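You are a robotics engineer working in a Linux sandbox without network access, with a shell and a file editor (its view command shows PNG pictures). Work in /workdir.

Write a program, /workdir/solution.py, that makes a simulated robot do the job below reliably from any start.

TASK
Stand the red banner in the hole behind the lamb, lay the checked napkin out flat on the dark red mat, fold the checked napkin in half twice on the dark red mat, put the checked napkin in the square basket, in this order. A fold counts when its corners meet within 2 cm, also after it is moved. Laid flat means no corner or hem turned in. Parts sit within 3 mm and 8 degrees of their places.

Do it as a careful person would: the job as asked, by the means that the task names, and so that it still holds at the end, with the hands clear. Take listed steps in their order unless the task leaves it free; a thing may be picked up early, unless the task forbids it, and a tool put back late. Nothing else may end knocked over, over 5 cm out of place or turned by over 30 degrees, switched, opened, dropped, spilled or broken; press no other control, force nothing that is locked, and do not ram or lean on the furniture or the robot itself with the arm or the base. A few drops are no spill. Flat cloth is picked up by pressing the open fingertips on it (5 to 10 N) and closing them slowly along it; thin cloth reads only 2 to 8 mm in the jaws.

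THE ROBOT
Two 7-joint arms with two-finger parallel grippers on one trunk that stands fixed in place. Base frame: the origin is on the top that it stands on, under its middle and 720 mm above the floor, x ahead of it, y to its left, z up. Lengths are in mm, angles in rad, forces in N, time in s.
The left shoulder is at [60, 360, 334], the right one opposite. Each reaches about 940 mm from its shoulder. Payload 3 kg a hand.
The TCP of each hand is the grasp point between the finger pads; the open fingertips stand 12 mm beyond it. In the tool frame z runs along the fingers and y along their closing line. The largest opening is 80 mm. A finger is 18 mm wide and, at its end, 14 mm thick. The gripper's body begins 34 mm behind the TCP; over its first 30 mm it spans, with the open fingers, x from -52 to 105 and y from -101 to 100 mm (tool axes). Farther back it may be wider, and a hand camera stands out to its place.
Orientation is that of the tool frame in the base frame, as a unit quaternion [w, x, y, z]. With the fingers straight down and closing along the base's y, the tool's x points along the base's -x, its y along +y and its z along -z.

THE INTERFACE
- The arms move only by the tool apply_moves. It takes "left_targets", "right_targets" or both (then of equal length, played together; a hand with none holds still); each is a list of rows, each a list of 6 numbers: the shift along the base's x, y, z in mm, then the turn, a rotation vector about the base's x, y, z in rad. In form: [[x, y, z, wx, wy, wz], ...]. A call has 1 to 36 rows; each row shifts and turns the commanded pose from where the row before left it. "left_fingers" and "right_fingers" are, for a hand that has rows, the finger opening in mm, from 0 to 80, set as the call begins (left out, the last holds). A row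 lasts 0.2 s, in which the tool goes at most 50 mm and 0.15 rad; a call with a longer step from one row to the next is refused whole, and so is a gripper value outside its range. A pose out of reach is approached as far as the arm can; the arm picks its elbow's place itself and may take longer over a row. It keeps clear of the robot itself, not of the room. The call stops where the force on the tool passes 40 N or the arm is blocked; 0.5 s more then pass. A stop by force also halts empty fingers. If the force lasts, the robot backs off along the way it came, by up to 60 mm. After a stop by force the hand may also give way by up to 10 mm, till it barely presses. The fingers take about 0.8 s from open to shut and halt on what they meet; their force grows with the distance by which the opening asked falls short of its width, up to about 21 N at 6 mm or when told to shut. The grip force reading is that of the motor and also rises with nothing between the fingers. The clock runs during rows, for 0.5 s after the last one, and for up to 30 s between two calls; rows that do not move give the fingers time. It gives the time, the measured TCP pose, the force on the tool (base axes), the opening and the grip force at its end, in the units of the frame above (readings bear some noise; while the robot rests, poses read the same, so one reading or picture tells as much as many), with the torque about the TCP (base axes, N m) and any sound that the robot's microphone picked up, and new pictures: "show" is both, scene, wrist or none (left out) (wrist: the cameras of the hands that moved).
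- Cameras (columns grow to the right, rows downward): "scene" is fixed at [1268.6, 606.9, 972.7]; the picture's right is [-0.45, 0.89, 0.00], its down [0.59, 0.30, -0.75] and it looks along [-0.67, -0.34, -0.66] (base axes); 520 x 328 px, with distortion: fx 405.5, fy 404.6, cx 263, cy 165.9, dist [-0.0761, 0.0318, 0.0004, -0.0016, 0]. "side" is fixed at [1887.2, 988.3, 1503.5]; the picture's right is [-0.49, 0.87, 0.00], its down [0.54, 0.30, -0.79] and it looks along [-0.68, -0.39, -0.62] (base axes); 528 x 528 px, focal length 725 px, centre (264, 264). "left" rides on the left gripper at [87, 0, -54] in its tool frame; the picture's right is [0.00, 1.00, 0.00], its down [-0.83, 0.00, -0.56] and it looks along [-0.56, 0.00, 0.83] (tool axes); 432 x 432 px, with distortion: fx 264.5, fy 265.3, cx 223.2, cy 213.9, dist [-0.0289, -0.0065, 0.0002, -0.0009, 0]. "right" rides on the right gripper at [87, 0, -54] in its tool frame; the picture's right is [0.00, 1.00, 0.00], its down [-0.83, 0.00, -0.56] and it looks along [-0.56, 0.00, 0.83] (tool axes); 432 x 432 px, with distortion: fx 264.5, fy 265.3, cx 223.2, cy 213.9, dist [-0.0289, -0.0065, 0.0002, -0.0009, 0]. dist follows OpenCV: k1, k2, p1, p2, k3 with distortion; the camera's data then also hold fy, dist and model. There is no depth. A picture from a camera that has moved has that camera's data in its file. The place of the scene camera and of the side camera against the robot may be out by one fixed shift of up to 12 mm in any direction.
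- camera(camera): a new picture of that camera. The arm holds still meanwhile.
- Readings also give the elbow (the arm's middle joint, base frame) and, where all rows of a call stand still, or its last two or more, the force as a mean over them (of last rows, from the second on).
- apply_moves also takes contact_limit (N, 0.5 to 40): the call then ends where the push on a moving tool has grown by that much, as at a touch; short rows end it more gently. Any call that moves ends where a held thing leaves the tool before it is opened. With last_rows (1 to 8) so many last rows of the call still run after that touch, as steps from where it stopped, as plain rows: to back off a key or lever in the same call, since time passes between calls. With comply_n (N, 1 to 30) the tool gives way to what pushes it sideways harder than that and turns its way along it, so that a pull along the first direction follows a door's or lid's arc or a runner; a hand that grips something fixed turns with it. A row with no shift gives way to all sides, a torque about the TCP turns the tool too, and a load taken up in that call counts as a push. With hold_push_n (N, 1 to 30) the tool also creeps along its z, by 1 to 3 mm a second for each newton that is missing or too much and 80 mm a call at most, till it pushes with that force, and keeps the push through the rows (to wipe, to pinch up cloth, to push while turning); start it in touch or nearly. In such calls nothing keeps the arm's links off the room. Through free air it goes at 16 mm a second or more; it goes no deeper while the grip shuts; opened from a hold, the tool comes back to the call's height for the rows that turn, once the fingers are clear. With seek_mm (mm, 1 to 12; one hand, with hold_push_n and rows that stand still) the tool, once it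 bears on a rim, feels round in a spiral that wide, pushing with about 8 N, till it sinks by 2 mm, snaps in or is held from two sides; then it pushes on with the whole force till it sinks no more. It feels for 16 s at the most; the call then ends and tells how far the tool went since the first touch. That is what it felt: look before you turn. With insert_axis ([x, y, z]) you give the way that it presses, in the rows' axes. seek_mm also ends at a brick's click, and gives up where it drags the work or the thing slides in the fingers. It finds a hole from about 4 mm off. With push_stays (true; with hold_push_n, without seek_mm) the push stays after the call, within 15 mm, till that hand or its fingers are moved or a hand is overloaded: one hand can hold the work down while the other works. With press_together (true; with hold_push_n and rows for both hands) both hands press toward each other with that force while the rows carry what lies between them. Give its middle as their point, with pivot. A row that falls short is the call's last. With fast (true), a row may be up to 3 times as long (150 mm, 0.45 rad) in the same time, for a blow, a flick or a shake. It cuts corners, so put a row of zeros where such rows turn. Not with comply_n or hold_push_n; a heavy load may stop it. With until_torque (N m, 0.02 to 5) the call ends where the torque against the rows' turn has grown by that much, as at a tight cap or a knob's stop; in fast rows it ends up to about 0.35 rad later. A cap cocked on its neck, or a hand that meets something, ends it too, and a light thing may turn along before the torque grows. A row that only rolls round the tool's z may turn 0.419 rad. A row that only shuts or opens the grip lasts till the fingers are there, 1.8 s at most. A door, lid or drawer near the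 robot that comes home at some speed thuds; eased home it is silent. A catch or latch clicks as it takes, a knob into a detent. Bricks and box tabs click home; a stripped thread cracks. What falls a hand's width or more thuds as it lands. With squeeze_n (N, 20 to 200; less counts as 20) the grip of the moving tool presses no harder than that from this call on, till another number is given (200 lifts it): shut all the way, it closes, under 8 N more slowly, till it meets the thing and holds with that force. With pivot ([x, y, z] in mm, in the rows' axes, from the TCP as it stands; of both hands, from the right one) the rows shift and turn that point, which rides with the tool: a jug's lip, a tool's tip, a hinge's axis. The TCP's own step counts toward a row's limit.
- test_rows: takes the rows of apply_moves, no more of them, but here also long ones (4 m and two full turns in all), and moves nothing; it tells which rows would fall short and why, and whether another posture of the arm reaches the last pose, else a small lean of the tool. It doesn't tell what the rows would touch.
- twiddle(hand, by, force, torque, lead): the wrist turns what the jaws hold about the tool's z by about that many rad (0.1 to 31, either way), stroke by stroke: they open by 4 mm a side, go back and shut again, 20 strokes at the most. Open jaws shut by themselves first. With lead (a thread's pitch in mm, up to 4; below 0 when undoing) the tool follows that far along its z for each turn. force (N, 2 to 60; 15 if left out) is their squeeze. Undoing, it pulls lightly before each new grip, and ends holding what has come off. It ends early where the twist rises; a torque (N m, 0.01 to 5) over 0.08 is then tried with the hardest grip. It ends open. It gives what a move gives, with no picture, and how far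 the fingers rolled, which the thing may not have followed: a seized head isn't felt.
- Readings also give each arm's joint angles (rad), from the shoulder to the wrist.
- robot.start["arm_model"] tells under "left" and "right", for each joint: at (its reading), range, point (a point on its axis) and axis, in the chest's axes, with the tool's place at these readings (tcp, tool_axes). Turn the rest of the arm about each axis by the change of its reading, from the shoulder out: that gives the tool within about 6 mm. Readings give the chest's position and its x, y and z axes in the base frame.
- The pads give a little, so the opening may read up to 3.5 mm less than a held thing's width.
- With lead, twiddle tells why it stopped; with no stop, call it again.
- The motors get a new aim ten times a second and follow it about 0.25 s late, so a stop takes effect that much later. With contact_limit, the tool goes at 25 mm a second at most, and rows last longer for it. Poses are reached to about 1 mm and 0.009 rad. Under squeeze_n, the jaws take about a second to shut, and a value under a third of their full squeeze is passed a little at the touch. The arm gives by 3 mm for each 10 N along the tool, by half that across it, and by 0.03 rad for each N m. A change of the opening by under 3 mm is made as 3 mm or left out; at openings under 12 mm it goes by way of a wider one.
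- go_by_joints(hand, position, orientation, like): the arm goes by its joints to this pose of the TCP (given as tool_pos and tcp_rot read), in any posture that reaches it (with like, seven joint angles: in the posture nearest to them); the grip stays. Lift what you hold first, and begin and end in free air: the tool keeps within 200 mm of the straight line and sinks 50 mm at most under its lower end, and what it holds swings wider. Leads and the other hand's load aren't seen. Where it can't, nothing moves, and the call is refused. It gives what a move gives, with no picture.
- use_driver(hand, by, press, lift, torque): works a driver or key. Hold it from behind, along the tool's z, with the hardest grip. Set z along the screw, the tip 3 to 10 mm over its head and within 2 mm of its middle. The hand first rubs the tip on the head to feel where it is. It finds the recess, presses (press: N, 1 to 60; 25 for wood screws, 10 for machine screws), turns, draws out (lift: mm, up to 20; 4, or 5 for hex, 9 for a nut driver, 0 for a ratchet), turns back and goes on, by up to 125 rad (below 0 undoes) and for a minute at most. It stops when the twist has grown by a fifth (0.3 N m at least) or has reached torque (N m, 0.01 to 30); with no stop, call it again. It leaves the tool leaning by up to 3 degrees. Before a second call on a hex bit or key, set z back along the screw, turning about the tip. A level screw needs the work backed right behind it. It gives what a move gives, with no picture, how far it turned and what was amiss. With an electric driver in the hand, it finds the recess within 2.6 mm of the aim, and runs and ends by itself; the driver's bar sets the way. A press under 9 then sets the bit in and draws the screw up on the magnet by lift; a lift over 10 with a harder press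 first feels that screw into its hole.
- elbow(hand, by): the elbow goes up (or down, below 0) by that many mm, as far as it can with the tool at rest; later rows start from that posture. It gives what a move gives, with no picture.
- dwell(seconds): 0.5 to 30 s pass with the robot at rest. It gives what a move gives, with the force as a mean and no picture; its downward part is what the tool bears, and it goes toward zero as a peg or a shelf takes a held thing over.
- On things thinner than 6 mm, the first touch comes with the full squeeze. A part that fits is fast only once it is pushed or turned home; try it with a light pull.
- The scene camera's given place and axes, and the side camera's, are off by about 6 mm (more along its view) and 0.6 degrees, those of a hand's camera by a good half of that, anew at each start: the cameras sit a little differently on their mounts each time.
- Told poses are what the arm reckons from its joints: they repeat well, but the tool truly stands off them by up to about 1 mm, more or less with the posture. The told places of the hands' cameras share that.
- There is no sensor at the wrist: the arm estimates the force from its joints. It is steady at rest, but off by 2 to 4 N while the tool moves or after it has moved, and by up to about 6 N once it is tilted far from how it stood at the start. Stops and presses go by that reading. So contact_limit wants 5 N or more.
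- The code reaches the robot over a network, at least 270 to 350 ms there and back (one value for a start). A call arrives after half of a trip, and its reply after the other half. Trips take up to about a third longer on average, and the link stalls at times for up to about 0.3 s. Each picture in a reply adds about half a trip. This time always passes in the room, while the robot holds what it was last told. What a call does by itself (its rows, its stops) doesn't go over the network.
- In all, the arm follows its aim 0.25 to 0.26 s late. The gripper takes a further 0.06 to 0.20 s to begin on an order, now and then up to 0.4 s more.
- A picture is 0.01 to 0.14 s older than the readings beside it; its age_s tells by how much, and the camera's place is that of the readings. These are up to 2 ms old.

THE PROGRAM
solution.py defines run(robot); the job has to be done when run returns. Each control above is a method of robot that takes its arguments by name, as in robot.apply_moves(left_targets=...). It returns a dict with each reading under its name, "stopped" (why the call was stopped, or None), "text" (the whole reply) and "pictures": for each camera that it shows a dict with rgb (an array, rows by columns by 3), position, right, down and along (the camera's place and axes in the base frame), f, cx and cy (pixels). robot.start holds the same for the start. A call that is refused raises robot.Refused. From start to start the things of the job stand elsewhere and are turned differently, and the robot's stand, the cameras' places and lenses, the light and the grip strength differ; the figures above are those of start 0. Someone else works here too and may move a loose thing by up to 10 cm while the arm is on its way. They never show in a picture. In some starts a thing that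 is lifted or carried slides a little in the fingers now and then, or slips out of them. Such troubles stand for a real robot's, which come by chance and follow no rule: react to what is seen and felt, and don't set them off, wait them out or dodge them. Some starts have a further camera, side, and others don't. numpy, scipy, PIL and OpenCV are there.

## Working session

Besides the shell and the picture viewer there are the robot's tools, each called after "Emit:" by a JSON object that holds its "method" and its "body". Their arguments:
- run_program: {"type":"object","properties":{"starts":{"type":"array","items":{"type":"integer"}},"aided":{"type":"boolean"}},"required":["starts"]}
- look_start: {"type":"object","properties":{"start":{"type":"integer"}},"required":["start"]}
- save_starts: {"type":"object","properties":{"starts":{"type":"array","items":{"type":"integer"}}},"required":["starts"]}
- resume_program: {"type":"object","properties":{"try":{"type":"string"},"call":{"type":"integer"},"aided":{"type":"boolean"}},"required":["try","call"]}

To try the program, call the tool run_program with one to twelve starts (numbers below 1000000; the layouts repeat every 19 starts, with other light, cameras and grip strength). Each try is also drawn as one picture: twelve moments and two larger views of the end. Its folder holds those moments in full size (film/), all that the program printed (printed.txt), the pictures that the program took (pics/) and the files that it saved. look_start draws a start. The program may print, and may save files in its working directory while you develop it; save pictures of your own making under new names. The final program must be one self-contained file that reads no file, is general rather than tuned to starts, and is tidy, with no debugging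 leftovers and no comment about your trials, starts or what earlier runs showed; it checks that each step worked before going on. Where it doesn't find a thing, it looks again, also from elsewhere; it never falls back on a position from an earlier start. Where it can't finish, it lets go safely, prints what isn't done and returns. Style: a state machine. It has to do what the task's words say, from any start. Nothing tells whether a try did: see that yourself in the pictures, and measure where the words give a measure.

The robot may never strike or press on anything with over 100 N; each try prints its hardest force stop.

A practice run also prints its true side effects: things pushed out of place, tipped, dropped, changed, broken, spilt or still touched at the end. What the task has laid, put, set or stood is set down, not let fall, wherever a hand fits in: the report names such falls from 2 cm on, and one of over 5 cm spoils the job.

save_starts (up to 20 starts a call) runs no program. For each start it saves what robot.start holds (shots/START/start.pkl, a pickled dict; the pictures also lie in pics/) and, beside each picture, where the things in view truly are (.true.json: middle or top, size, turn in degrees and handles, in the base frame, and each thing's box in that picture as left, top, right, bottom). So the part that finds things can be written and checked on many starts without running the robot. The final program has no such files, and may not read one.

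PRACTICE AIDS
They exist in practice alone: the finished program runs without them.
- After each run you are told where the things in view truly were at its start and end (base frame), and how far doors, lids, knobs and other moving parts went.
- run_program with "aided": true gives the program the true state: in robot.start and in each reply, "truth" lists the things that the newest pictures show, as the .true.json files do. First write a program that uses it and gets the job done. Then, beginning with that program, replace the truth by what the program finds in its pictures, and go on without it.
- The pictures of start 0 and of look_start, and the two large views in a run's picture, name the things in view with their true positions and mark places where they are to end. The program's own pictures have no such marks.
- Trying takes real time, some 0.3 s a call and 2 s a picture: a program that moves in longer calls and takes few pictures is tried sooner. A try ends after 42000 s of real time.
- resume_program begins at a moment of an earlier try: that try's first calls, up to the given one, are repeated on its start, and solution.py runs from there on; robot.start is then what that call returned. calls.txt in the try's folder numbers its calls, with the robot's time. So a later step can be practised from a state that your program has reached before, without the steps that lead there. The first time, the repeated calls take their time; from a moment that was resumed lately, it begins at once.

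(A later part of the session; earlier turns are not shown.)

```bash
cd /workdir; cat src/b_vision.py src/c_cloth.py
```

```text
# ---------------------------------------------------------------- pictures

class View:
    """A picture of the left hand's camera with its geometry; the table's grey has colour 1, 1, 1."""

    def __init__(self, reply, white, mount_error):
        picture = reply['pictures'][LEFT]
        w, x, y, z = reply['left_tcp_rot']
        self.tool_rotation = Rotation.from_quat([x, y, z, w]).as_matrix()
        self.tool_position = np.array(reply['left_tool_pos'], float)
        self.origin = np.array(picture['position'], float) + self.tool_rotation @ mount_error
        self.axes = np.array([picture['right'], picture['down'], picture['along']], float)
        self.focal = picture['f']
        self.lens = np.array([[self.focal, 0, picture['cx']],
                              [0, picture.get('fy') or self.focal, picture['cy']], [0, 0, 1.0]])
        dist = picture.get('dist')
        self.dist = np.zeros(5) if dist is None else np.array(dist, float)
        self.rgb = cv2.GaussianBlur((np.asarray(picture['rgb']) / white).astype(np.float32), (0, 0), 0.6)
        self.clear = self._past_fingers(reply['left_gripper_width'])

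    def _past_fingers(self, opening):
        """The pixels that the hand itself does not hide."""
        clear = np.ones(self.rgb.shape[:2], np.uint8)
        half = opening / 2 - 4
        tips = np.array([[11.0, -half, 13.0], [11.0, half, 13.0]]) @ self.tool_rotation.T
        (left, row), (right, _) = self.pixel(self.tool_position + tips).astype(int)
        clear[row:, :left] = clear[row:, right:] = clear[row + 115:] = 0
        return clear

    def pixel(self, points):
        local = (np.asarray(points, float) - self.origin) @ self.axes.T
        depth = np.maximum(local[..., 2], 1e-3)
        x, y = np.clip(local[..., 0] / depth, -3, 3), np.clip(local[..., 1] / depth, -3, 3)
        k1, k2, p1, p2, k3 = self.dist
        r2 = np.minimum(x * x + y * y, 2.0)
        gain = 1 + r2 * (k1 + r2 * (k2 + r2 * k3))
        bent = np.stack([x * gain + 2 * p1 * x * y + p2 * (r2 + 2 * x * x),
                         y * gain + 2 * p2 * x * y + p1 * (r2 + 2 * y * y)], -1)
        return bent * np.diag(self.lens)[:2] + self.lens[:2, 2]

    def ray(self, pixels):
        pixels = np.asarray(pixels, float)
        flat = cv2.undistortPoints(pixels.reshape(-1, 1, 2), self.lens, self.dist).reshape(-1, 2)
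        rays = np.c_[flat, np.ones(len(flat))] @ self.axes
        return (rays / np.linalg.norm(rays, axis=1, keepdims=True)).reshape(pixels.shape[:-1] + (3,))

    def on_level(self, pixels, z):
        rays = self.ray(pixels)
        return self.origin + rays * (z - self.origin[2]) / np.minimum(rays[..., 2:], -1e-3)

    def scale(self, point):
        """Pixels per mm at a point."""
        return self.focal / max((point - self.origin) @ self.axes[2], 1.0)

    def sample(self, grid):
        """The colours at a grid of points, and which of the points are in clear view."""
        u, v = np.moveaxis(self.pixel(grid).astype(np.float32), -1, 0)
        return (cv2.remap(self.rgb, u, v, cv2.INTER_LINEAR),
                cv2.remap(self.clear, u, v, cv2.INTER_NEAREST) > 0)


class Plan:
    """A square of a view, redrawn from straight above at the level of its centre."""

    def __init__(self, view, centre, half, cell=1.0):
        self.low, self.cell = np.asarray(centre[:2], float) - half, cell
        ticks = np.arange(0, 2 * half, cell)
        x, y = np.meshgrid(ticks + self.low[0], ticks + self.low[1])
        self.rgb, self.seen = view.sample(np.dstack([x, y, np.full_like(x, centre[2])]))

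    def disc(self, diameter):
        size = int(diameter / self.cell) | 1
        return cv2.getStructuringElement(cv2.MORPH_ELLIPSE, (size, size))

    def closed(self, mask, diameter):
        return cv2.morphologyEx(mask.astype(np.uint8), cv2.MORPH_CLOSE, self.disc(diameter)) > 0

    def opened(self, mask, diameter):
        return cv2.morphologyEx(mask.astype(np.uint8), cv2.MORPH_OPEN, self.disc(diameter)) > 0

    def within(self, polygon):
        mask = np.zeros(self.seen.shape, np.uint8)
        return cv2.fillPoly(mask, [np.round((polygon - self.low) / self.cell).astype(np.int32)], 1) > 0

    def outlines(self, mask):
        """The outlines of a mask's patches in the base frame, anticlockwise, the largest first."""
        found = cv2.findContours(mask.astype(np.uint8), cv2.RETR_EXTERNAL, cv2.CHAIN_APPROX_NONE)[0]
        found = sorted(found, key=cv2.contourArea, reverse=True)
        return [c[::-1, 0] * self.cell + self.low for c in found]


class Box:
    """The smallest rectangle round an outline; size[0] runs along yaw, which lies near the base's x."""

    def __init__(self, outline):
        self.yaw = nearest_turn(cv2.minAreaRect(outline.astype(np.float32))[2], 0, 90)
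        self.axes = np.array([heading(self.yaw), heading(self.yaw + 90)])
        local = outline @ self.axes.T
        self.size = local.max(0) - local.min(0)
        self.centre = (local.max(0) + local.min(0)) / 2 @ self.axes

    def corners(self, margin=0.0):
        signs = np.array([[-1, -1], [1, -1], [1, 1], [-1, 1]])
        return self.centre + signs * (self.size / 2 + margin) @ self.axes

    def nearest(self, point, margin):
        half = self.size / 2 + margin
        return self.centre + np.clip((point - self.centre) @ self.axes.T, -half, half) @ self.axes

    def holds(self, points, margin=0.0):
        return bool((np.abs((points - self.centre) @ self.axes.T) <= self.size / 2 + margin).all())


def area(outline):
    return cv2.contourArea(outline.astype(np.float32))


def channels(rgb):
    return np.moveaxis(rgb, -1, 0)


def is_red(rgb):
    r, g, b = channels(rgb)
    return (g < 0.55 * r) & (b < 0.6 * r) & (r > 0.12)


def is_green(rgb):
    r, g, b = channels(rgb)
    return (g > 1.25 * r) & (g > 1.5 * b) & (g > r + 0.06)


def is_yellow(rgb, dimmest=0.5):
    r, g, b = channels(rgb)
    return (g > 0.52 * r) & (g < r) & (b < 0.36 * g) & (r > dimmest)


def is_wood(rgb):
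    r, g, b = channels(rgb)
    return (g > 0.55 * r) & (g < 0.92 * r) & (b < 0.7 * r) & (r > 0.5)


def is_brown(rgb):
    r, g, b = channels(rgb)
    return (g > 0.5 * r) & (g < 0.87 * r) & (b < 0.78 * r) & (r < 0.75)


def is_blue(rgb):
    r, _, b = channels(rgb)
    return b > 1.2 * r + 0.04


def patches(mask, least):
    """The pixels (column, row) of each connected patch of a mask, the largest first."""
    labels, _ = ndimage.label(mask)
    found = []
    for number, (rows, columns) in enumerate(ndimage.find_objects(labels), 1):
        pixels = np.argwhere(labels[rows, columns] == number)[:, ::-1] + (columns.start, rows.start)
        if len(pixels) >= least:
            found.append(pixels)
    return sorted(found, key=len, reverse=True)


def triangulate(sightings):
    """The point nearest to the rays of some (view, pixel) pairs, and by how much they miss it."""
    across = [(np.eye(3) - np.outer(v.ray(p), v.ray(p)), v.origin) for v, p in sightings]
    point = np.linalg.lstsq(sum(m for m, _ in across), sum(m @ o for m, o in across), rcond=None)[0]
    return point, max(norm(m @ (point - o)) for m, o in across)


def table_colour(view):
    """The colour of the grey table under the camera, or None."""
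    plan = Plan(view, at(view.origin, 0), 260, 4)
    colours = plan.rgb[plan.seen]
    colours = colours[(colours.min(1) > 0.55 * colours.max(1)) & (colours.min(1) > 45)]
    if len(colours) < 500:
        return None
    return np.median(colours / colours[:, 1:2], 0) * np.percentile(colours[:, 1], 60)


def find_mount_error(view):
    """How far the camera sits from its told place, from the open black pads seen against the mat."""
    r, g, _ = channels(view.rgb)
    redness = r - g
    dark = (redness < 0.5 * np.median(redness[view.clear > 0])) & (g < 0.42)
    dark[:int(view.lens[1, 2]) + 40] = False
    pads = patches(ndimage.binary_opening(dark, np.ones((5, 5))), 1200)
    if len(pads) != 2:
        return None
    first, second = view.ray(sorted((p.mean(0) for p in pads), key=lambda p: p[0])) @ view.tool_rotation
    far = np.linalg.lstsq(np.c_[-first, second], [0, PADS_APART, 0], rcond=None)[0]
    camera = (view.origin - view.tool_position) @ view.tool_rotation
    error = PADS_IN_TOOL - camera - (first * far[0] + second * far[1]) / 2
    return error if norm(error) < 18 else None


def find_mat(view):
    """The box round as much of the mat as the view shows, or None."""
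    plan = Plan(view, at(view.origin, MAT_TOP), 480, 2)
    outlines = plan.outlines(plan.opened(is_red(plan.rgb) & plan.seen, 24))
    if not outlines or area(outlines[0]) < 22000:
        return None
    return Box(outlines[0])


def find_basket(view):
    plan = Plan(view, at(view.origin, BASKET_RIM), 440, 2)
    wood = plan.closed(plan.opened(is_wood(plan.rgb) & plan.seen, 4), 22)
    for outline in plan.outlines(plan.opened(ndimage.binary_fill_holes(wood), 50)):
        box = Box(outline)
        if np.abs(box.size - BASKET_SIDE).max() < 30:
            return box
    return None


def find_hole(view):
    """The mouth of the hole, a black disc in the lamb's green base, or None."""
    green = is_green(view.rgb)
    brightness = view.rgb[..., 1]
    dark = brightness < 0.45 * ndimage.grey_closing(brightness, 19)
    rows, columns = np.indices(green.shape)
    for pixels in patches(dark & (view.clear > 0), 8):
        centre = pixels.mean(0)
        radius = HOLE_RADIUS * view.scale(view.on_level(centre, HOLE_TOP))
        if not 0.3 < len(pixels) / (np.pi * radius ** 2) < 1.8:
            continue
        for _ in range(3):
            distance = np.hypot(columns - centre[0], rows - centre[1])
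            ring = (distance > radius + 1.5) & (distance < radius + 3)
            weight = np.clip(0.8 - brightness / max(np.median(brightness[ring]), 0.01), 1e-6, 0.6)
            centre = np.array(ndimage.center_of_mass(weight * (distance < radius + 2.5))[::-1])
        if green[ring].mean() > 0.65 and dark[ring].mean() < 0.05:
            return view.on_level(centre, HOLE_TOP)
    return None


def find_lamb(view):
    """Roughly where the lamb's green base is, or None."""
    plan = Plan(view, at(view.origin, HOLE_TOP), 440, 2)
    for outline in plan.outlines(plan.closed(is_green(plan.rgb) & plan.seen, 30)):
        box = Box(outline)
        if area(outline) > 700 and box.size.max() < 150 and box.size.min() < 85:
            return box.centre
    return None


def find_block(view):
    """Roughly where the dark block is that the banner first stands in, or None."""
    plan = Plan(view, at(view.origin, BLOCK_TOP), 440, 2)
    solid = plan.opened(plan.closed(plan.opened(is_brown(plan.rgb) & plan.seen, 10), 16), 26)
    for outline in plan.outlines(solid):
        box = Box(outline)
        if area(outline) > 1300 and box.size.max() < 95:
            return box.centre
    return None


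def yellow_spots(view, near, z, reach):
    """The small yellow patches that would lie within reach of a place if they were at height z."""
    spots = []
    for pixels in patches(is_yellow(view.rgb) & (view.clear > 0), 12):
        place = view.on_level(pixels.mean(0), z)
        if np.ptp(pixels, axis=0).max() / view.scale(place) < 34 and norm(place[:2] - near[:2]) < reach:
            spots.append(pixels.mean(0))
    return spots


def find_ball(views, near):
    """The ball on top of an upright banner that stands at about a given place, or None."""
    sightings = [(view, pixel) for view in views for pixel in yellow_spots(view, near, BALL_HEIGHT, 35)]
    fits = [triangulate(pair) for pair in combinations(sightings, 2) if pair[0][0] is not pair[1][0]]
    fits = [(miss + 0.3 * abs(point[2] - BALL_HEIGHT), point) for point, miss in fits]
    miss, point = min(fits, key=lambda fit: fit[0], default=(np.inf, None))
    return point if miss < 3.5 else None


def find_flag(views, ball):
    """The bearing of an upright banner's flag, from the yellow cross on it, or None."""
    offsets = [(view.on_level(pixel, CROSS_HEIGHT) - ball)[:2]
               for view in views for pixel in yellow_spots(view, ball, CROSS_HEIGHT, CROSS_OUT + 7)
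               if norm(pixel - view.pixel(ball)) > 1.5 * BALL_RADIUS * view.scale(ball)]
    offsets = [offset for offset in offsets if norm(offset) > CROSS_OUT - 7]
    return bearing(np.mean(offsets, 0)) if offsets else None


def find_held_ball(view):
    """The pixel of the ball of a banner between the fingers, or None."""
    yellow = is_yellow(view.rgb, dimmest=0.15)
    yellow[:int(view.pixel(view.tool_position)[1]) - 40] = False
    depth = ndimage.distance_transform_edt(ndimage.binary_fill_holes(yellow))
    if depth.max() < 12:
        return None
    return np.argwhere(depth > depth.max() - 1.5).mean(0)[::-1]


def find_foot(view):
    """The pixel of the middle of a held pole's foot, seen against the lamb's base, or None."""
    r, g, b = channels(view.rgb)
    wood = np.minimum(r, 1.4 * g) - b
    column, row = view.pixel(view.tool_position + view.tool_rotation @ [9, 0, 16]).astype(int)
    strip = np.zeros(wood.shape, bool)
    strip[:row, column - 26:column + 27] = True
    poles = [p for p in patches(strip & (wood > 0.3), 300) if p[:, 1].max() > row - 25]
    if not poles:
        return None
    top = poles[0][:, 1].min()
    middle = int(round(poles[0][poles[0][:, 1] < top + 8, 0].mean()))
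    if top < 8:
        return None
    across = wood[top + 4:top + 9, middle - 9:middle + 10].mean(0)
    weight = np.clip(across / across.max() - 0.35, 0, 0.3)
    along = wood[top - 6:top + 7, middle - 1:middle + 2].mean(1)
    behind, level = along[:3].mean(), along[-3:].mean()
    if level < behind + 0.15 or weight[0] + weight[-1] > 0.2:
        return None
    end = top + 6.5 - np.clip((along - behind) / (level - behind) * 2 - 0.5, 0, 1).sum()
    radius = POLE_RADIUS * view.scale(view.tool_position - (POLE_LENGTH - GRIP_BELOW_BALL) * UP)
    return np.array([middle + weight @ np.arange(-9, 10) / weight.sum(), end + radius])


def find_held_pole(view):
    """The foot and the upward axis of a pole that runs through the TCP, or None."""
    ball_pixel, foot_pixel = find_held_ball(view), find_foot(view)
    if ball_pixel is None or foot_pixel is None:
        return None
    to_ball, to_foot = view.ray([ball_pixel, foot_pixel])
    axis = UP
    for _ in range(8):
        ball = to_ball * np.linalg.lstsq(np.c_[to_ball, -axis], view.tool_position - view.origin, rcond=None)[0][0]
        along = ball @ to_foot
        foot = to_foot * (along + np.sqrt(max(POLE_LENGTH ** 2 - ball @ ball + along ** 2, 0)))
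        axis = unit(ball - foot)
    return view.origin + foot, axis


# ---------------------------------------------------------------- the napkin's shape

def left_of(direction):
    return np.array([-direction[1], direction[0]])


def deal(grips):
    """Which hand takes which of two grips, each a place and a closing direction."""
    return dict(zip(BOTH, sorted(grips, key=lambda grip: grip[0] @ heading(-55))))


class Corner:
    """A corner of an outline, with the directions of the hems that leave it."""

    def __init__(self, outline, index):
        self.index = index
        self.ahead, self.behind, meet = self.hems(outline, 6, 32)
        self.angle = (bearing(self.behind) - bearing(self.ahead)) % 360
        self.inward = heading(bearing(self.ahead) + self.angle / 2)
        self.point = meet if norm(meet - outline[index]) < 7 else outline[index]
        self.ideal = self.hems(outline, 22, 70)[2]
        self.blunt = float(((outline - self.ideal) @ self.inward).min())

    def hems(self, outline, near, far):
        """The directions of the two hems between those distances from the corner, and where their lines meet."""
        arms = [outline[(self.index + sign * np.arange(near, far)) % len(outline)] for sign in (1, -1)]
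        ahead, behind = (unit(outer.mean(0) - inner.mean(0)) for inner, outer in (np.split(arm, 2) for arm in arms))
        run = np.linalg.lstsq(np.c_[ahead, -behind], arms[1].mean(0) - arms[0].mean(0), rcond=None)[0][0]
        return ahead, behind, arms[0].mean(0) + run * ahead


class Napkin:
    """The napkin's outline from above: anticlockwise points, a millimetre apart."""

    def __init__(self, outline, whole):
        self.whole = whole
        smooth = ndimage.gaussian_filter1d(outline, 2.0, axis=0, mode='wrap')
        self.outline = resample(np.r_[smooth, smooth[:1]], 1.0)
        self.share = area(self.outline) / NAPKIN_SIDE ** 2
        self.box = Box(self.outline)

    def peaks(self, span):
        """The indices at which the outline juts out sharply, taken over that span to either side."""
        ahead, behind = (np.roll(self.outline, shift, 0) - self.outline for shift in (-span, span))
        angle = np.degrees(np.arctan2(*behind.T[::-1]) - np.arctan2(*ahead.T[::-1])) % 360
        sharpest = angle == ndimage.minimum_filter1d(angle, 2 * span + 1, mode='wrap')
        return np.flatnonzero(sharpest & (angle < 130))

    def corners(self):
        return [Corner(self.outline, index) for index in self.peaks(20)]

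    def tips(self, course):
        """The tips of the layers that show at the corner which points along course."""
        front = self.outline[np.argmax(self.outline @ heading(course))]
        return np.array([front] + [p for p in self.outline[self.peaks(5)]
                                   if norm(p - front) < 36 and (front - p) @ heading(course) < 16])

    def nose(self, course, width):
        """The middle of the line across that corner where it has grown to this width."""
        axes = np.array([heading(course), heading(course + 90)])
        ahead, aside = (self.outline[np.argsort(-self.outline @ axes[0])] @ axes.T).T
        left, right = np.maximum.accumulate(aside), np.minimum.accumulate(aside)
        index = np.argmax(left - right > width) - 1
        return (ahead[index], (left[index] + right[index]) / 2) @ axes

    def corner_toward(self, direction):
        return Corner(self.outline, int(np.argmax(self.outline @ direction)))

    def stretch(self, first, second):
        """The outline from one corner on to another."""
        count = (second.index - first.index) % len(self.outline) + 1
        return np.roll(self.outline, -first.index, 0)[:count]

    def side(self, facing):
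        """The side whose outward bearing is nearest to facing, a multiple of 90 degrees."""
        return Side(self, *(self.corner_toward(heading(self.box.yaw + facing + turn)) for turn in (-45, 45)))

    def sides(self):
        return [self.side(facing) for facing in (0, 90, 180, 270)]

    def best_hem(self, facing):
        """The stretch within reach that looks most like a whole hem and faces that way, or None."""
        sides = [Side(self, a, b) for a, b in permutations(self.corners(), 2)]
        hems = [s for s in sides if 200 < s.length < 320 and s.flaw() < 140 * self.share and s.in_reach()]
        return min(hems, default=None, key=lambda s: s.flaw() - 25 * heading(s.facing) @ heading(facing))

    def diagonal(self):
        """Grips for two corners that lie so far apart that they are opposite ones, or None."""
        first, second = (self.corner_toward(sign * self.box.axes[np.argmax(self.box.size)]) for sign in (1, -1))
        grips = [(c.point + 32 * c.inward, left_of(c.inward)) for c in (first, second)]
        in_reach = all(can_press(hand, place) for hand, (place, _) in deal(grips).items())
        return grips if in_reach and norm(first.point - second.point) > 365 else None

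    def bluntest_corner(self):
        return max((side.first for side in self.sides()), key=lambda corner: corner.blunt)

    def is_taut(self):
        return self.share > 0.92 and all(s.length > 278 and s.bend < 18 for s in self.sides())

    def is_flat(self):
        return self.is_taut() and self.bluntest_corner().blunt < 11.5

    def is_folded(self, times):
        short, long = np.sort(self.box.size)
        if times == 1:
            return 0.46 < self.share < 0.54 and short < 175 and 285 < long < 325
        return 0.21 < self.share < 0.3 and long < 180


class Side:
    """The part of a napkin's outline between two of its corners."""

    def __init__(self, napkin, first, second):
        self.first, self.second = first, second
        self.points = napkin.stretch(first, second)
        self.length = norm(second.point - first.point)
        self.along = unit(second.point - first.point)
        self.facing = bearing(self.along) - 90
        self.bend = float(np.abs((self.points - first.point) @ left_of(self.along)).max())

    def flaw(self):
        """How unlike a whole hem with two square corners this side is."""
        skew = sum(max(abs(corner.angle - 90) - 20, 0) for corner in (self.first, self.second))
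        return abs(self.length - NAPKIN_SIDE) + abs(len(self.points) - NAPKIN_SIDE) + self.bend + skew

    def in_reach(self):
        return all(can_press(hand, place) for hand, (place, _) in deal(self.corner_grips()).items())

    def middle_grip(self, inset, onward=0.0):
        """A place set in from the side's middle, and the side's direction there."""
        run = (self.points - self.first.point) @ self.along - onward
        a, b = (self.points[np.argmin(np.abs(run - self.length / 2 - reach))] for reach in (-30, 30))
        return (a + b) / 2 + inset * left_of(unit(b - a)), unit(b - a)

    def corner_grips(self, depth=33.0, inset=12.0):
        """For each end, a place on the adjoining side and a closing direction across this one."""
        ends = ((self.first.point, self.first.behind, self.first.ahead),
                (self.second.point, self.second.ahead, self.second.behind))
        return [(point + depth * adjoining + inset * own, unit(adjoining + left_of(self.along)))
                for point, adjoining, own in ends]


def find_napkin(view, grounds, z, half=340, cell=1.0):
    """The napkin, or None. On the grounds' warm colours all of it shows, elsewhere its blue checks do."""
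    plan = Plan(view, at(view.origin, z), half, cell)
    r, _, b = channels(plan.rgb)
    on_ground = np.any([plan.within(ground.corners(-10)) for ground in grounds if ground], 0)
    checks = plan.closed(is_blue(plan.rgb) & plan.seen, 22)
    cloth = plan.opened(np.where(on_ground, (b > 0.8 * r) & plan.seen, checks), 5)
    for outline in plan.outlines(cloth)[:4]:
        inside = plan.within(outline)
        if area(outline) > 5000 and checks[inside].mean() > 0.6 and np.percentile(r[inside], 85) > 0.5:
            rim = ndimage.binary_dilation(inside, iterations=3)
            return Napkin(outline, whole=bool(plan.seen[rim].all()))
    return None
```

```bash
cd /workdir; cat mk.sh dev/log.py dev/res.py dev/x34.py dev/ed.py; ls runs | tail -20; cat runs/106_start196/log.txt | tail -40
```

```text
#!/bin/sh
# mk.sh 'DEV dict' [extra files]
cd /workdir; D="$1"; shift; { cat src/[a-z]_*.py; for f in "$@"; do cat $f; done; echo; echo "DEV = $D"; cat dev/log.py; } > solution.py; python3 -m py_compile solution.py


# ======== development only
import pickle, traceback, time
_F = open('log.txt', 'w')
def LOG(*a): print(*a, file=_F, flush=True)
TR = {}; KEEP = []; STATE = ['']; NCALL = [0]
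def _nap():
    t = TR.get('checked napkin')
    if not t: return ''
    C = np.array(t['own_corners']); d = lambda i, j: norm(C[i] - C[j])
    if max(d(*k) for k in combinations(range(4),2))<90: return 'nap Q%d c1=%s top%d rel3,2,1 %s' % (max(d(*k) for k in combinations(range(4),2)), '%d,%d,%d' % tuple(C[1]), t['top_z'], ' '.join('(%d,%d,%d)' % tuple(C[i]-C[0]) for i in (3,2,1)))
    if max(d(0,3),d(1,2))<90: return 'nap H c0=%s c1=%s top%d 3-0 %s 2-1 %s' % ('%d,%d,%d' % tuple(C[0]), '%d,%d,%d' % tuple(C[1]), t['top_z'], '(%d,%d,%d)' % tuple(C[3]-C[0]), '(%d,%d,%d)' % tuple(C[2]-C[1]))
    return 'nap %s top%d open%.2f d01,23,03,12,02,13=%s' % (' '.join('%d,%d,%d' % tuple(p) for p in C), t['top_z'], t['lies_open'], [round(d(*k)) for k in ((0,1),(2,3),(0,3),(1,2),(0,2),(1,3))])
def _short():
    t = TR.get('checked napkin')
    if not t: return ''
    C = np.array(t['own_corners']); D = sorted(round(norm(C[i] - C[j])) for i, j in combinations(range(4), 2))
    return '%.2f%s' % (t['lies_open'], '/%d' % D[-1] if D[-1] < 80 else '/%d,%d' % (D[0], D[1]) if D[1] < 60 else '')
_send = Arms.send
def send(self, rows, fingers=None, **o):
    if DEV.get('pics') and STATE[0] in DEV['pics']: o['show'] = 'both'
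    before = self.reply
    try: _send(self, rows, fingers, **o)
    finally:
        Q = self.reply; NCALL[0] += 1
        LOG('  #%d t%.0f' % (NCALL[0], Q['t']), ' | '.join('%s %s F%s w%.1f' % (h[0], Q[h + '_tool_pos'], [round(f) for f in Q[h + '_wrist_force']], Q[h + '_gripper_width']) for h in rows), Q['stopped'] or '', *[l for l in Q['text'].split('\n') if 'sound' in l or 'short' in l])
        if Q is not before and Q.get('pictures'):
            for t in Q.get('truth') or []:
                if 'centre' in t and t['name'] in ('checked napkin', 'easter banner', 'plaster lamb', 'square basket', 'banner block', 'dark red mat'):
                    old = TR.get(t['name']); TR[t['name']] = t
                    if t['name'] == 'checked napkin':
                        if not old or old['own_corners'] != t['own_corners']: LOG('     ', _nap())
                    elif not old or norm(np.subtract(old['centre'], t['centre'])) > 1.5: LOG('     ', t['name'], t['centre'], t['yaw'], t['tilt'], t['foot_top_z'])
            q = dict(Q); q['pictures'] = {k: v for k, v in Q['pictures'].items() if k == LEFT}; KEEP.append((NCALL[0], STATE[0], q))
Arms.send = send
_elbow = Arms.raise_elbow
def elbow(self, h):
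    b = self.reply; _elbow(self, h)
    if b is not self.reply: NCALL[0] += 1; LOG('  #%d elbow' % NCALL[0], h, b[h + '_joint angles'][2], self.reply[h + '_joint angles'][2], self.reply[h + '_tool_pos'])
Arms.raise_elbow = elbow
class Stop(BaseException): pass
TRACE = []
def _wrap(name):
    f = getattr(Job, name)
    def g(self):
        if name in DEV.get('stop', ()) and self.visits[name] >= DEV['stop'][name]: raise Stop
        STATE[0] = name; LOG('==', name, 'after call', NCALL[0])
        pickle.dump({k: v for k, v in vars(self).items() if k in ('white', 'mount_error', 'hole', 'ball', 'steps_done')} | {'mat': self.mat and self.mat.corners()}, open('state.pkl', 'wb'))
        try: return f(self)
        finally:
            if name in ('inspect_napkin', 'check_basket') and isinstance(self.napkin, Napkin):
                n = self.napkin; LOG('   seen share %.3f' % n.share, 'box', n.box.size.round(), 'sides', [(round(s.length), round(s.bend), round(s.first.angle)) for s in n.sides()], 'corners', [s.first.point.round().tolist() for s in n.sides()])
                TRACE.append('[%s]' % _short())
            elif name not in ('survey','take_banner','check_banner'): TRACE.append(name[:4])
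    g.__name__ = name; setattr(Job, name, g)
for _n in [n for n in vars(Job) if n.split('_')[0] in ('survey', 'find', 'take', 'plant', 'inspect', 'fetch', 'spread', 'fold', 'tow', 'raise', 'shake', 'open', 'smooth', 'tidy', 'stroke') or n in ('check_banner', 'check_basket')]: _wrap(_n)
CYCLE = [0]
def PAR(name, default):
    if '=' in name: LOG('   ', name); TRACE.append(name)
    V = DEV.get('V', [{}]); return V[CYCLE[0] % len(V)].get(name, DEV.get(name, default))
if 'V' in DEV:
    class _Many(dict):
        def get(self, k, d=None): return 90 if k == 'inspect_napkin' else 5 + 4 * len(DEV['V'])
    Job.VISITS = _Many(); _check = Job.check_basket
    def check_basket(self):
        if DEV.get('side'): self.look_aslant(at(self.basket.centre-70*heading(28),15),150,118)
        try: _check(self)
        except Setback as e: TRACE.append('NOTOK')
        LOG('   cycle', CYCLE[0]); CYCLE[0] += 1
        return self.inspect_napkin if CYCLE[0] < len(DEV['V']) else None
    Job.check_basket = check_basket
LAY = {0: {'plaster lamb': [226.0, 230.0], 'dark red mat': [447.0, -151.0], 'banner block': [432.0, 241.0]}, 1: {'plaster lamb': [292.0, 217.0], 'dark red mat': [414.0, -150.0], 'banner block': [433.0, 227.0]}, 2: {'plaster lamb': [277.0, 204.0], 'dark red mat': [414.0, -145.0], 'banner block': [406.0, 241.0]}, 3: {'plaster lamb': [225.0, 224.0], 'banner block': [433.0, 244.0], 'dark red mat': [419.0, -157.0]}, 4: {'plaster lamb': [275.0, 246.0], 'dark red mat': [438.0, -153.0], 'banner block': [438.0, 236.0]}, 5: {'plaster lamb': [269.0, 225.0], 'banner block': [438.0, 254.0], 'dark red mat': [398.0, -149.0]}, 6: {'plaster lamb': [268.0, 437.0], 'dark red mat': [394.0, 46.0]}, 7: {'plaster lamb': [273.0, 198.0], 'dark red mat': [402.0, -154.0], 'banner block': [405.0, 243.0]},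 8: {'plaster lamb': [288.0, 199.0], 'dark red mat': [413.0, -155.0], 'banner block': [449.0, 230.0]}, 9: {'plaster lamb': [278.0, 445.0], 'dark red mat': [394.0, 48.0]}, 10: {'plaster lamb': [241.0, 214.0], 'banner block': [451.0, 239.0], 'dark red mat': [405.0, -152.0]}, 11: {'plaster lamb': [214.0, 226.0], 'dark red mat': [414.0, -150.0], 'banner block': [357.0, 249.0]}, 12: {'plaster lamb': [257.0, 237.0], 'banner block': [457.0, 228.0], 'dark red mat': [417.0, -155.0]}, 13: {'plaster lamb': [285.0, 226.0], 'banner block': [435.0, 232.0], 'dark red mat': [447.0, -157.0]}, 14: {'plaster lamb': [251.0, 217.0], 'banner block': [411.0, 229.0], 'dark red mat': [420.0, -154.0]}, 15: {'plaster lamb': [286.0, 211.0], 'banner block': [467.0, 235.0], 'dark red mat': [432.0, -155.0]}, 16: {'plaster lamb': [229.0, 228.0], 'banner block': [343.0, 251.0], 'dark red mat': [404.0, -149.0]}, 17: {'plaster lamb': [267.0, 217.0], 'dark red mat': [424.0, -152.0], 'banner block': [383.0, 232.0]}, 18: {'plaster lamb': [271.0, 226.0], 'dark red mat': [406.0, -148.0], 'banner block': [404.0, 245.0]}}
def run(robot):
    if 'R' in DEV:
        T = {t['name']: t['centre'][:2] for t in robot.start['truth'] if 'centre' in t}
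        lay = min(LAY, key=lambda s: np.mean([norm(np.subtract(T[n], p)) for n, p in LAY[s].items() if n in T]))
        DEV.update(DEV['R'][(lay - DEV['first']) % 19 % len(DEV['R'])]); TRACE.append(str(DEV['R'][(lay - DEV['first']) % 19 % len(DEV['R'])]).replace("'", '').replace(' ', ''))
        LOG('PARS', TRACE[-1])
    job = Job(robot); t0 = time.time()
    try:
        if 'resume' in DEV: DEV['resume'](job)
        else: job.run()
    except Stop: pass
    except Exception: print(traceback.format_exc()[-900:])
    print(*TRACE, 't=%.0f' % job.arms.reply['t'], 'real %.0f' % (time.time() - t0))
    pickle.dump((job.white, job.mount_error, job.mat and job.mat.corners(), KEEP), open('keep.pkl', 'wb'))
# res.py RUN START steps_done 'DEV extras' [files]: builds a solution that resumes with exp(job) (default: run from inspect_napkin)
import sys,pickle,subprocess,numpy as np
run,start,done=map(int,sys.argv[1:4]); w,e,mat,_=pickle.load(open('/workdir/runs/%03d_start%d/keep.pkl'%(run,start),'rb'))
open('/workdir/tmp/res_.py','w').write(f'''

def exp(job): job.run(job.inspect_napkin if {done} else job.find_banner)
def resume(job):
    job.white=np.array({w.tolist()}); job.mount_error=np.array({e.tolist()}); job.mat=Box(np.array({mat.tolist()})); job.steps_done={done}; job.hole=np.array({pickle.load(open('/workdir/runs/%03d_start%d/state.pkl'%(run,start),'rb'))['hole'].tolist()})
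    job.napkin=(job.arms.position(LEFT)[:2]+(-66,0),300)
    exp(job)
''')
subprocess.run(['/workdir/mk.sh',"{'resume':resume,%s}"%sys.argv[4],'tmp/res_.py']+sys.argv[5:])

def exp(self):
    arms = self.arms; STATE[0]='x'
    def CC(): return np.array(TR['checked napkin']['own_corners'])
    def say(tag):
        arms.go(LEFT, at(CC()[1,:2]+(110,-70) if TR else (570,-50),130), tool(0,20), fingers=80, picture=True); print(tag,_nap()[4:])
    say('start')
    for c,off,d,depth in DEV['T']:
        place=CC()[c,:2]+off
        self.press({LEFT:(place,tool(DEV.get("yaw",-90)))},0,MAT_TOP,depth); f=arms.force(LEFT)[2]
        arms.shift({LEFT:at(d,0)},step=2); g=arms.force(LEFT)
        arms.rise([LEFT],60,step=10); say('%s %s F%d %s'%(off,d,f,g.round()))
A,B,C,D=('/workdir/src/'+n for n in ('a_core.py','b_vision.py','c_cloth.py','d_job.py'))
def sub(f,a,b):
    s=open(f).read(); assert s.count(a)==1,(f,a,s.count(a)); open(f,'w').write(s.replace(a,b))
def span(f,a,z,b):
    s=open(f).read(); i=s.index(a); j=s.index(z,i+1); open(f,'w').write(s[:i]+b+s[j:])
101_start192
101_start193
101_start194
101_start195
102_start193
103_start194
104_start192
105_start192
106_start196
106_start197
106_start198
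106_start199
106_start200
106_start201
106_start202
106_start203
106_start204
106_start205
106_start206
106_start207
  #88 t283 l [500.0, -15.5, 68.5] F[0, 2, 0] w79.8 
  #89 t285 l [475.7, 15.7, 47.7] F[0, 1, 0] w79.8 
  #90 t288 l [474.1, 17.2, 16.4] F[0, 0, 0] w79.5 
  #91 t294 l [474.0, 17.2, 16.5] F[0, 1, 1] w4.2 
  #92 t296 l [473.7, 16.7, 26.0] F[-1, 0, -1] w4.2 
      nap Q18 c1=462,28,32 top46 rel3,2,1 (6,-7,-12) (-2,2,-6) (-3,1,2)
  #93 t304 l [634.8, 338.7, 26.3] F[1, 1, -2] w4.0 
  #94 t311 l [553.9, 677.0, 26.9] F[0, 0, -1] w4.0 
  #95 t319 l [307.9, 582.0, 20.6] F[0, 2, 0] w4.0 
  #96 t320 l [308.1, 582.1, 20.7] F[0, 2, 0] w44.0 
  #97 t322 l [316.6, 585.6, 60.3] F[0, 1, -1] w44.0 
  #98 t323 l [329.2, 595.9, 66.8] F[-1, 1, -1] w14.0 
  #99 t329 l [301.5, 581.1, 47.3] F[-1, 1, -1] w14.0 
  #100 t331 l [347.8, 596.9, 70.2] F[-1, 2, 2] w79.5 
  #101 t332 l [347.8, 597.0, 70.2] F[-1, 2, 2] w79.5 
      nap Q39 c1=284,570,9 top40 rel3,2,1 (24,-13,0) (-10,6,3) (-11,1,3)
    s0=0.26/39
  #102 t334 l [292.4, 574.5, 50.7] F[-1, 1, 0] w45.5 
  #103 t336 l [293.4, 575.0, 18.0] F[-1, 1, 0] w45.5 
  #104 t339 l [293.4, 575.0, 18.0] F[-1, 0, 0] w2.5 
  #105 t340 l [293.4, 575.0, 17.9] F[-1, 1, 0] w29.5 
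  #106 t342 l [293.1, 575.3, 47.1] F[0, 1, 0] w29.5 
  #107 t343 l [353.3, 597.9, 68.8] F[0, 2, 1] w80.0 
  #108 t344 l [352.8, 597.9, 68.6] F[0, 2, 1] w80.0 
      nap Q41 c1=281,575,14 top41 rel3,2,1 (23,-13,-3) (-14,4,6) (-14,2,5)
    n0=0.26/42
    s0=0.26/42
  #109 t346 l [292.8, 578.8, 49.9] F[-1, 1, -1] w46.0 
  #110 t348 l [292.6, 579.5, 18.3] F[0, 2, 2] w46.0 
  #111 t351 l [292.4, 579.3, 18.3] F[-1, 1, 1] w3.0 
  #112 t352 l [292.4, 579.3, 18.3] F[-1, 1, 1] w30.0 
  #113 t353 l [292.1, 579.2, 47.6] F[0, 1, -1] w30.0 
  #114 t355 l [352.0, 602.5, 69.6] F[0, 0, 0] w80.0 
  #115 t356 l [351.8, 602.6, 69.3] F[0, 0, 0] w80.0 
      nap Q43 c1=279,580,13 top41 rel3,2,1 (23,-14,-2) (-14,6,8) (-13,2,5)
    n0=0.25/43
== check_basket after call 115
  #116 t359 l [404.2, 611.4, 426.4] F[0, 2, -2] w80.0 
  #117 t362 l [427.9, 611.7, 211.3] F[-1, 2, -1] w80.0 
   seen share 0.240 box [159. 162.] sides [(153, 15, 93), (139, 10, 125), (143, 14, 110), (146, 11, 54)] corners [[397.0, 505.0], [470.0, 639.0], [348.0, 704.0], [273.0, 582.0]]
```

View /workdir/start0/pics/000_side.png

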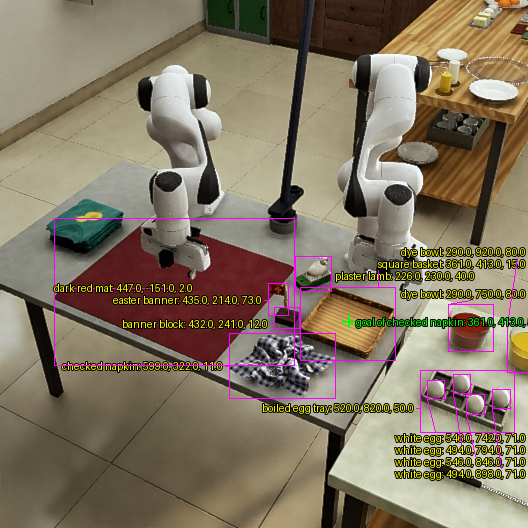

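```bash
cd /workdir; ls runs/106_start197 runs/106_start197/film; cat runs/106_start197/log.txt | sed -n 60,140p; ls shots | head -30; python3 -c "
import json,glob
f=sorted(glob.glob('shots/0/pics/*side*.true.json')+glob.glob('shots/0/*side*.true.json'))
print(f)
print(open(f[0]).read()[:3500])
"
```

```text
runs/106_start197:
calls.txt
film
film.png
keep.pkl
log.txt
pics
printed.txt
solution.py
state.pkl

runs/106_start197/film:
00_0s.png
01_20s.png
02_47s.png
03_67s.png
04_88s.png
05_117s.png
06_139s.png
07_182s.png
08_219s.png
09_259s.png
10_330s.png
11_373s.png
  #39 t126 l [576.9, 91.8, 18.0] F[-4, 0, 7] w2.2 | r [576.7, -181.3, 18.1] F[-3, 0, 5] w2.2 
  #40 t127 l [584.7, 91.9, 18.0] F[-2, 0, 7] w15.3 | r [584.0, -181.7, 18.1] F[-3, 1, 5] w15.1 
  #41 t128 l [592.4, 91.5, 18.0] F[-4, 0, 8] w27.4 | r [591.7, -180.9, 18.1] F[-3, 1, 5] w28.1 
  #42 t130 l [600.3, 91.7, 17.8] F[-3, 0, 6] w40.3 | r [599.4, -181.4, 17.9] F[-4, 1, 6] w39.8 
  #43 t131 l [607.2, 91.9, 17.8] F[-3, 1, 5] w53.7 | r [607.6, -181.2, 18.0] F[0, 1, 5] w52.2 
  #44 t133 l [615.2, 92.1, 17.5] F[-3, 1, 5] w66.1 | r [614.6, -181.5, 17.7] F[-3, 1, 6] w66.6 
  #45 t135 l [614.9, 92.8, 198.8] F[-1, -1, -1] w65.8 | r [614.6, -182.2, 199.8] F[0, 1, 0] w66.1 
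== inspect_napkin after call 45
  #46 t139 r [479.0, -481.3, 299.8] F[0, 1, -1] w66.1 
  #47 t144 l [530.2, -44.2, 302.8] F[0, 1, 0] w79.7 
      nap 624,109,5 332,93,13 336,-206,9 631,-191,5 top13 open0.99 d01,23,03,12,02,13=[293, 295, 300, 299, 427, 412]
   seen share 0.958 box [302. 308.] sides [(299, 8, 89), (296, 10, 80), (303, 6, 83), (297, 5, 82)] corners [[629.0, -191.0], [623.0, 107.0], [328.0, 94.0], [333.0, -208.0]]
== smooth_napkin after call 47
  #48 t149 l [632.9, 96.5, 198.5] F[0, 0, 1] w29.6 
  #49 t153 r [637.9, -179.2, 199.5] F[0, 1, -1] w30.3 
  #50 t155 l [633.4, 96.3, 49.0] F[-1, 1, 1] w29.6 | r [637.8, -179.4, 50.2] F[0, -1, 0] w30.3 
  #51 t158 l [633.9, 95.7, 17.8] F[-3, 2, 6] w29.8 | r [639.4, -177.4, 18.0] F[-2, -1, 5] w30.6 
  #52 t161 l [648.0, 101.6, 17.6] F[-3, -2, 4] w29.8 | r [652.6, -182.4, 17.9] F[-3, 4, 4] w30.6 
  #53 t163 l [647.3, 102.0, 200.8] F[-1, 1, 1] w29.6 | r [652.5, -182.9, 199.4] F[-1, 2, -1] w30.3 
== inspect_napkin after call 53
  #54 t168 r [479.8, -479.7, 299.3] F[1, 2, 0] w30.3 
  #55 t172 l [540.0, -51.3, 310.9] F[-1, 1, 0] w79.6 
      nap 638,110,5 342,90,13 346,-206,9 642,-194,5 top13 open1.00 d01,23,03,12,02,13=[297, 296, 304, 296, 430, 413]
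   seen share 0.963 box [305. 312.] sides [(303, 10, 86), (298, 12, 76), (300, 8, 85), (298, 5, 84)] corners [[641.0, -195.0], [636.0, 109.0], [338.0, 92.0], [343.0, -208.0]]
== fold_once after call 55
  #56 t175 l [346.4, -59.0, 200.5] F[-2, 1, 2] w42.7 
  #57 t182 r [620.1, -43.4, 200.7] F[0, 0, 1] w43.2 
  #58 t184 l [346.4, -58.9, 51.2] F[0, 2, 0] w42.7 | r [620.1, -42.7, 51.5] F[-2, 1, 1] w43.2 
  #59 t187 l [346.6, -59.4, 18.0] F[0, 4, 4] w42.7 | r [620.0, -42.8, 18.1] F[-1, 0, 4] w43.4 
  #60 t194 l [347.2, -59.5, 18.0] F[0, 3, 5] w2.4 | r [620.5, -42.7, 18.2] F[1, 1, 3] w2.4 
  #61 t196 l [347.1, -58.6, 33.9] F[0, 2, -1] w2.4 | r [619.8, -43.1, 33.5] F[1, 0, -2] w2.4 
  #62 t198 l [346.4, -58.5, 170.3] F[-1, 2, -1] w2.4 | r [619.9, -42.6, 170.3] F[-1, 0, -2] w2.4 
  #63 t202 l [327.1, 100.4, 170.1] F[0, 1, 0] w2.4 | r [602.8, 100.3, 170.3] F[-1, 0, 0] w2.4 
  #64 t208 l [327.0, -124.0, 21.9] F[-1, 3, 1] w2.4 | r [602.4, -124.6, 21.7] F[0, 1, -1] w2.4 
  #65 t209 l [327.3, -129.6, 22.2] F[-2, 2, 1] w15.3 | r [602.5, -129.1, 21.7] F[1, 0, -1] w15.3 
  #66 t210 l [327.3, -134.4, 22.1] F[-1, 1, 1] w28.2 | r [603.0, -133.9, 21.8] F[0, 1, -1] w28.2 
  #67 t212 l [327.2, -134.3, 199.6] F[-1, 0, -1] w28.2 | r [602.6, -135.1, 199.6] F[0, 1, -1] w28.2 
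== inspect_napkin after call 67
  #68 t219 r [480.2, -480.3, 298.0] F[0, 2, 0] w28.2 
  #69 t222 l [530.8, -44.4, 290.3] F[0, 0, 0] w80.1 
      nap H c0=627,11,5 c1=329,10,16 top16 3-0 (-7,-6,0) 2-1 (-7,0,-11)
   seen share 0.493 box [312. 156.] sides [(152, 6, 85), (305, 5, 76), (150, 4, 84), (306, 5, 82)] corners [[618.0, -142.0], [626.0, 11.0], [321.0, 11.0], [311.0, -138.0]]
== fold_again after call 69
  #70 t227 l [472.0, 10.3, 199.7] F[0, 1, 1] w46.1 
  #71 t232 r [472.8, -114.6, 198.5] F[2, 1, -1] w46.2 
  #72 elbow right -0.721 -0.721 [472.5, -114.9, 198.7]
  #73 t235 l [471.8, 10.2, 49.7] F[0, 1, 1] w46.1 | r [472.3, -114.7, 48.2] F[2, 0, -1] w46.2 
  #74 t238 l [472.0, 9.0, 20.1] F[-2, 2, 7] w45.9 | r [472.9, -114.8, 20.4] F[1, 1, 3] w46.2 
  #75 t245 l [471.8, 9.1, 20.1] F[-2, 1, 6] w7.8 | r [473.0, -115.3, 20.5] F[2, -1, 4] w6.0 
  #76 t247 l [471.1, 9.5, 33.7] F[0, 1, -1] w2.7 | r [472.1, -115.0, 34.5] F[1, 1, -2] w1.9 
  #77 t249 l [471.2, 9.4, 170.0] F[-2, 2, 0] w2.7 | r [472.2, -115.1, 170.9] F[2, 2, -1] w1.9 
  #78 t252 l [365.0, 18.3, 170.1] F[0, 0, 1] w2.7 | r [365.4, -108.4, 170.7] F[3, 3, -2] w1.9 
  #79 t258 l [589.6, 17.1, 26.2] F[-5, 0, 11] w3.6 | r [590.1, -108.4, 23.0] F[1, 1, -1] w1.9 
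  #80 t259 l [594.9, 18.5, 21.6] F[-1, 1, 0] w15.6 | r [595.4, -108.4, 22.6] F[1, 0, 0] w16.0 
  #81 t260 l [599.3, 18.2, 22.0] F[-1, 1, 0] w27.5 | r [599.9, -108.4, 22.9] F[1, 0, -1] w28.1 
  #82 t263 l [599.1, 18.1, 200.1] F[0, 0, -1] w27.5 | r [600.1, -108.7, 200.6] F[2, 0, -1] w27.9 
== inspect_napkin after call 82
  #83 t267 r [480.3, -480.3, 300.4] F[0, 1, 0] w27.9 
  #84 t272 l [591.2, -44.2, 211.4] F[0, 1, 1] w80.1 
      nap Q16 c1=467,19,18 top26 rel3,2,1 (-6,-14,0) (-10,-6,2) (0,-6,13)
   seen share 0.257 box [160. 154.] sides [(152, 10, 109), (157, 6, 91), (153, 2, 89), (146, 7, 86)] corners [[594.0, -134.0], [612.0, 16.0], [456.0, 23.0], [448.0, -130.0]]
== tow_to_basket after call 84
  #85 t276 l [481.9, 325.5, 426.0] F[-1, -2, 1] w80.1 
  #86 t280 l [498.9, -23.7, 68.8] F[-1, -1, 0] w80.1 
  #87 t281 l [499.2, -23.5, 69.1] F[-1, -1, 0] w80.1 
  #88 t283 l [476.6, 0.5, 48.2] F[-1, 1, 2] w80.1 
  #89 t286 l [476.4, -0.0, 16.3] F[0, 2, 4] w79.9 
  #90 t290 l [476.3, -0.1, 16.3] F[-2, 2, 5] w4.1 
  #91 t292 l [476.0, 0.3, 25.5] F[0, 1, 1] w4.1 
      nap Q23 c1=466,-6,37 top46 rel3,2,1 (5,-7,-9) (-7,-11,5) (3,-21,9)
  #92 t300 l [635.4, 324.4, 26.1] F[-1, 0, 0] w4.1 
  #93 t304 l [562.9, 480.2, 26.1] F[0, 0, 1] w4.1 
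  #94 t312 l [331.9, 392.8, 34.3] F[0, 0, 0] w4.1 
  #95 t314 l [306.2, 382.8, 20.7] F[0, 0, 1] w4.1 
  #96 t315 l [306.2, 382.7, 20.8] F[0, 0, 0] w44.0 
  #97 t317 l [315.6, 386.2, 60.1] F[-1, 0, 1] w44.0 
  #98 t319 l [327.1, 396.4, 66.0] F[-1, 0, 1] w13.9 
  #99 t325 l [299.8, 381.9, 46.1] F[-1, 0, 0] w13.9 
  #100 t327 l [346.9, 398.2, 69.4] F[0, -1, 0] w80.1 
  #101 t328 l [346.6, 397.9, 69.1] F[0, -1, 0] w80.1 
      nap Q27 c1=273,383,6 top46 rel3,2,1 (-1,-27,0) (-17,-16,0) (-21,-12,0)
0
1
10
11
12
13
14
15
16
17
18
2
3
4
5
6
7
8
9
['shots/0/pics/000_side.true.json']
{"time_s": 0.0, "things": [{"name": "plaster lamb", "centre": [226.0, 230.0, 40.0], "size": [120.0, 56.0, 80.0], "yaw": 152.0, "tilt": 0, "foot_top_z": [0.0, 80.0], "box": [295, 256, 331, 291]}, {"name": "easter banner", "centre": [435.0, 214.0, 73.0], "size": [60.0, 13.0, 137.0], "yaw": -84.0, "tilt": 4, "foot_top_z": [3.0, 143.0], "box": [268, 283, 288, 315]}, {"name": "checked napkin", "centre": [599.0, 322.0, 11.0], "corners": [[504.0, 440.0, 1.0], [507.0, 224.0, 1.0], [690.0, 192.0, 1.0], [683.0, 427.0, 1.0]], "top_z": 45.0, "own_corners": [[504.0, 440.0, 1.0], [507.0, 224.0, 1.0], [690.0, 192.0, 1.0], [683.0, 427.0, 1.0]], "lies_open": 0.48, "box": [229, 333, 335, 398]}, {"name": "dark red mat", "top": [447.0, -151.0, 4.0], "size": [600.0, 520.0], "yaw": -90.0}, {"name": "square basket", "top": [361.0, 413.0, 5.0], "size": [206.0, 206.0], "yaw": -90.0}, {"name": "square basket", "centre": [361.0, 413.0, 15.0], "size": [220.0, 220.0, 30.0], "yaw": -90.0, "tilt": 0, "foot_top_z": [0.0, 30.0], "box": [300, 287, 395, 360]}, {"name": "white egg", "centre": [546.0, 742.0, 71.0], "size": [44.0, 44.0, 56.0], "yaw": 0.0, "tilt": 0, "foot_top_z": [43.0, 99.0], "box": [427, 380, 444, 399]}, {"name": "dye bowl",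 "centre": [290.0, 750.0, 80.0], "size": [120.0, 114.0, 80.0], "yaw": 0.0, "tilt": 0, "foot_top_z": [40.0, 120.0], "box": [448, 304, 493, 351]}, {"name": "white egg", "centre": [494.0, 794.0, 71.0], "size": [44.0, 44.0, 56.0], "yaw": 0.0, "tilt": 0, "foot_top_z": [43.0, 99.0], "box": [453, 374, 470, 393]}, {"name": "boiled egg tray", "centre": [520.0, 820.0, 50.0], "size": [217.0, 113.0, 19.0], "yaw": 90.0, "tilt": 0, "foot_top_z": [40.0, 59.0], "box": [420, 370, 514, 432]}, {"name": "dark red mat", "centre": [447.0, -151.0, 2.0], "size": [600.0, 520.0, 4.0], "yaw": -90.0, "tilt": 0, "foot_top_z": [0.0, 4.0], "box": [54, 218, 294, 365]}, {"name": "banner block", "centre": [432.0, 241.0, 12.0], "size": [60.0, 50.0, 24.0], "yaw": -84.0, "tilt": 0, "foot_top_z": [0.0, 24.0], "box": [274, 307, 299, 328]}, {"name": "white egg", "centre": [546.0, 846.0, 71.0], "size": [44.0, 44.0, 56.0], "yaw": 0.0, "tilt": 0, "foot_top_z": [43.0, 99.0], "box": [466, 394, 484, 414]}, {"name": "white egg", "centre": [494.0, 898.0, 71.0], "size": [44.0, 44.0, 56.0], "yaw": 0.0, "tilt": 0, "foot_top_z": [43.0, 99.0], "box": [492, 389, 510, 408]}, {"name": "dye bowl", "centre": [290.0, 920.0, 80.0], "size": [120.0, 114.0, 80.0], "yaw": 0.0, "tilt": 0, "foot_top_z": [40.0, 120.0], "box": [507, 324, 528, 372]}]}
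```

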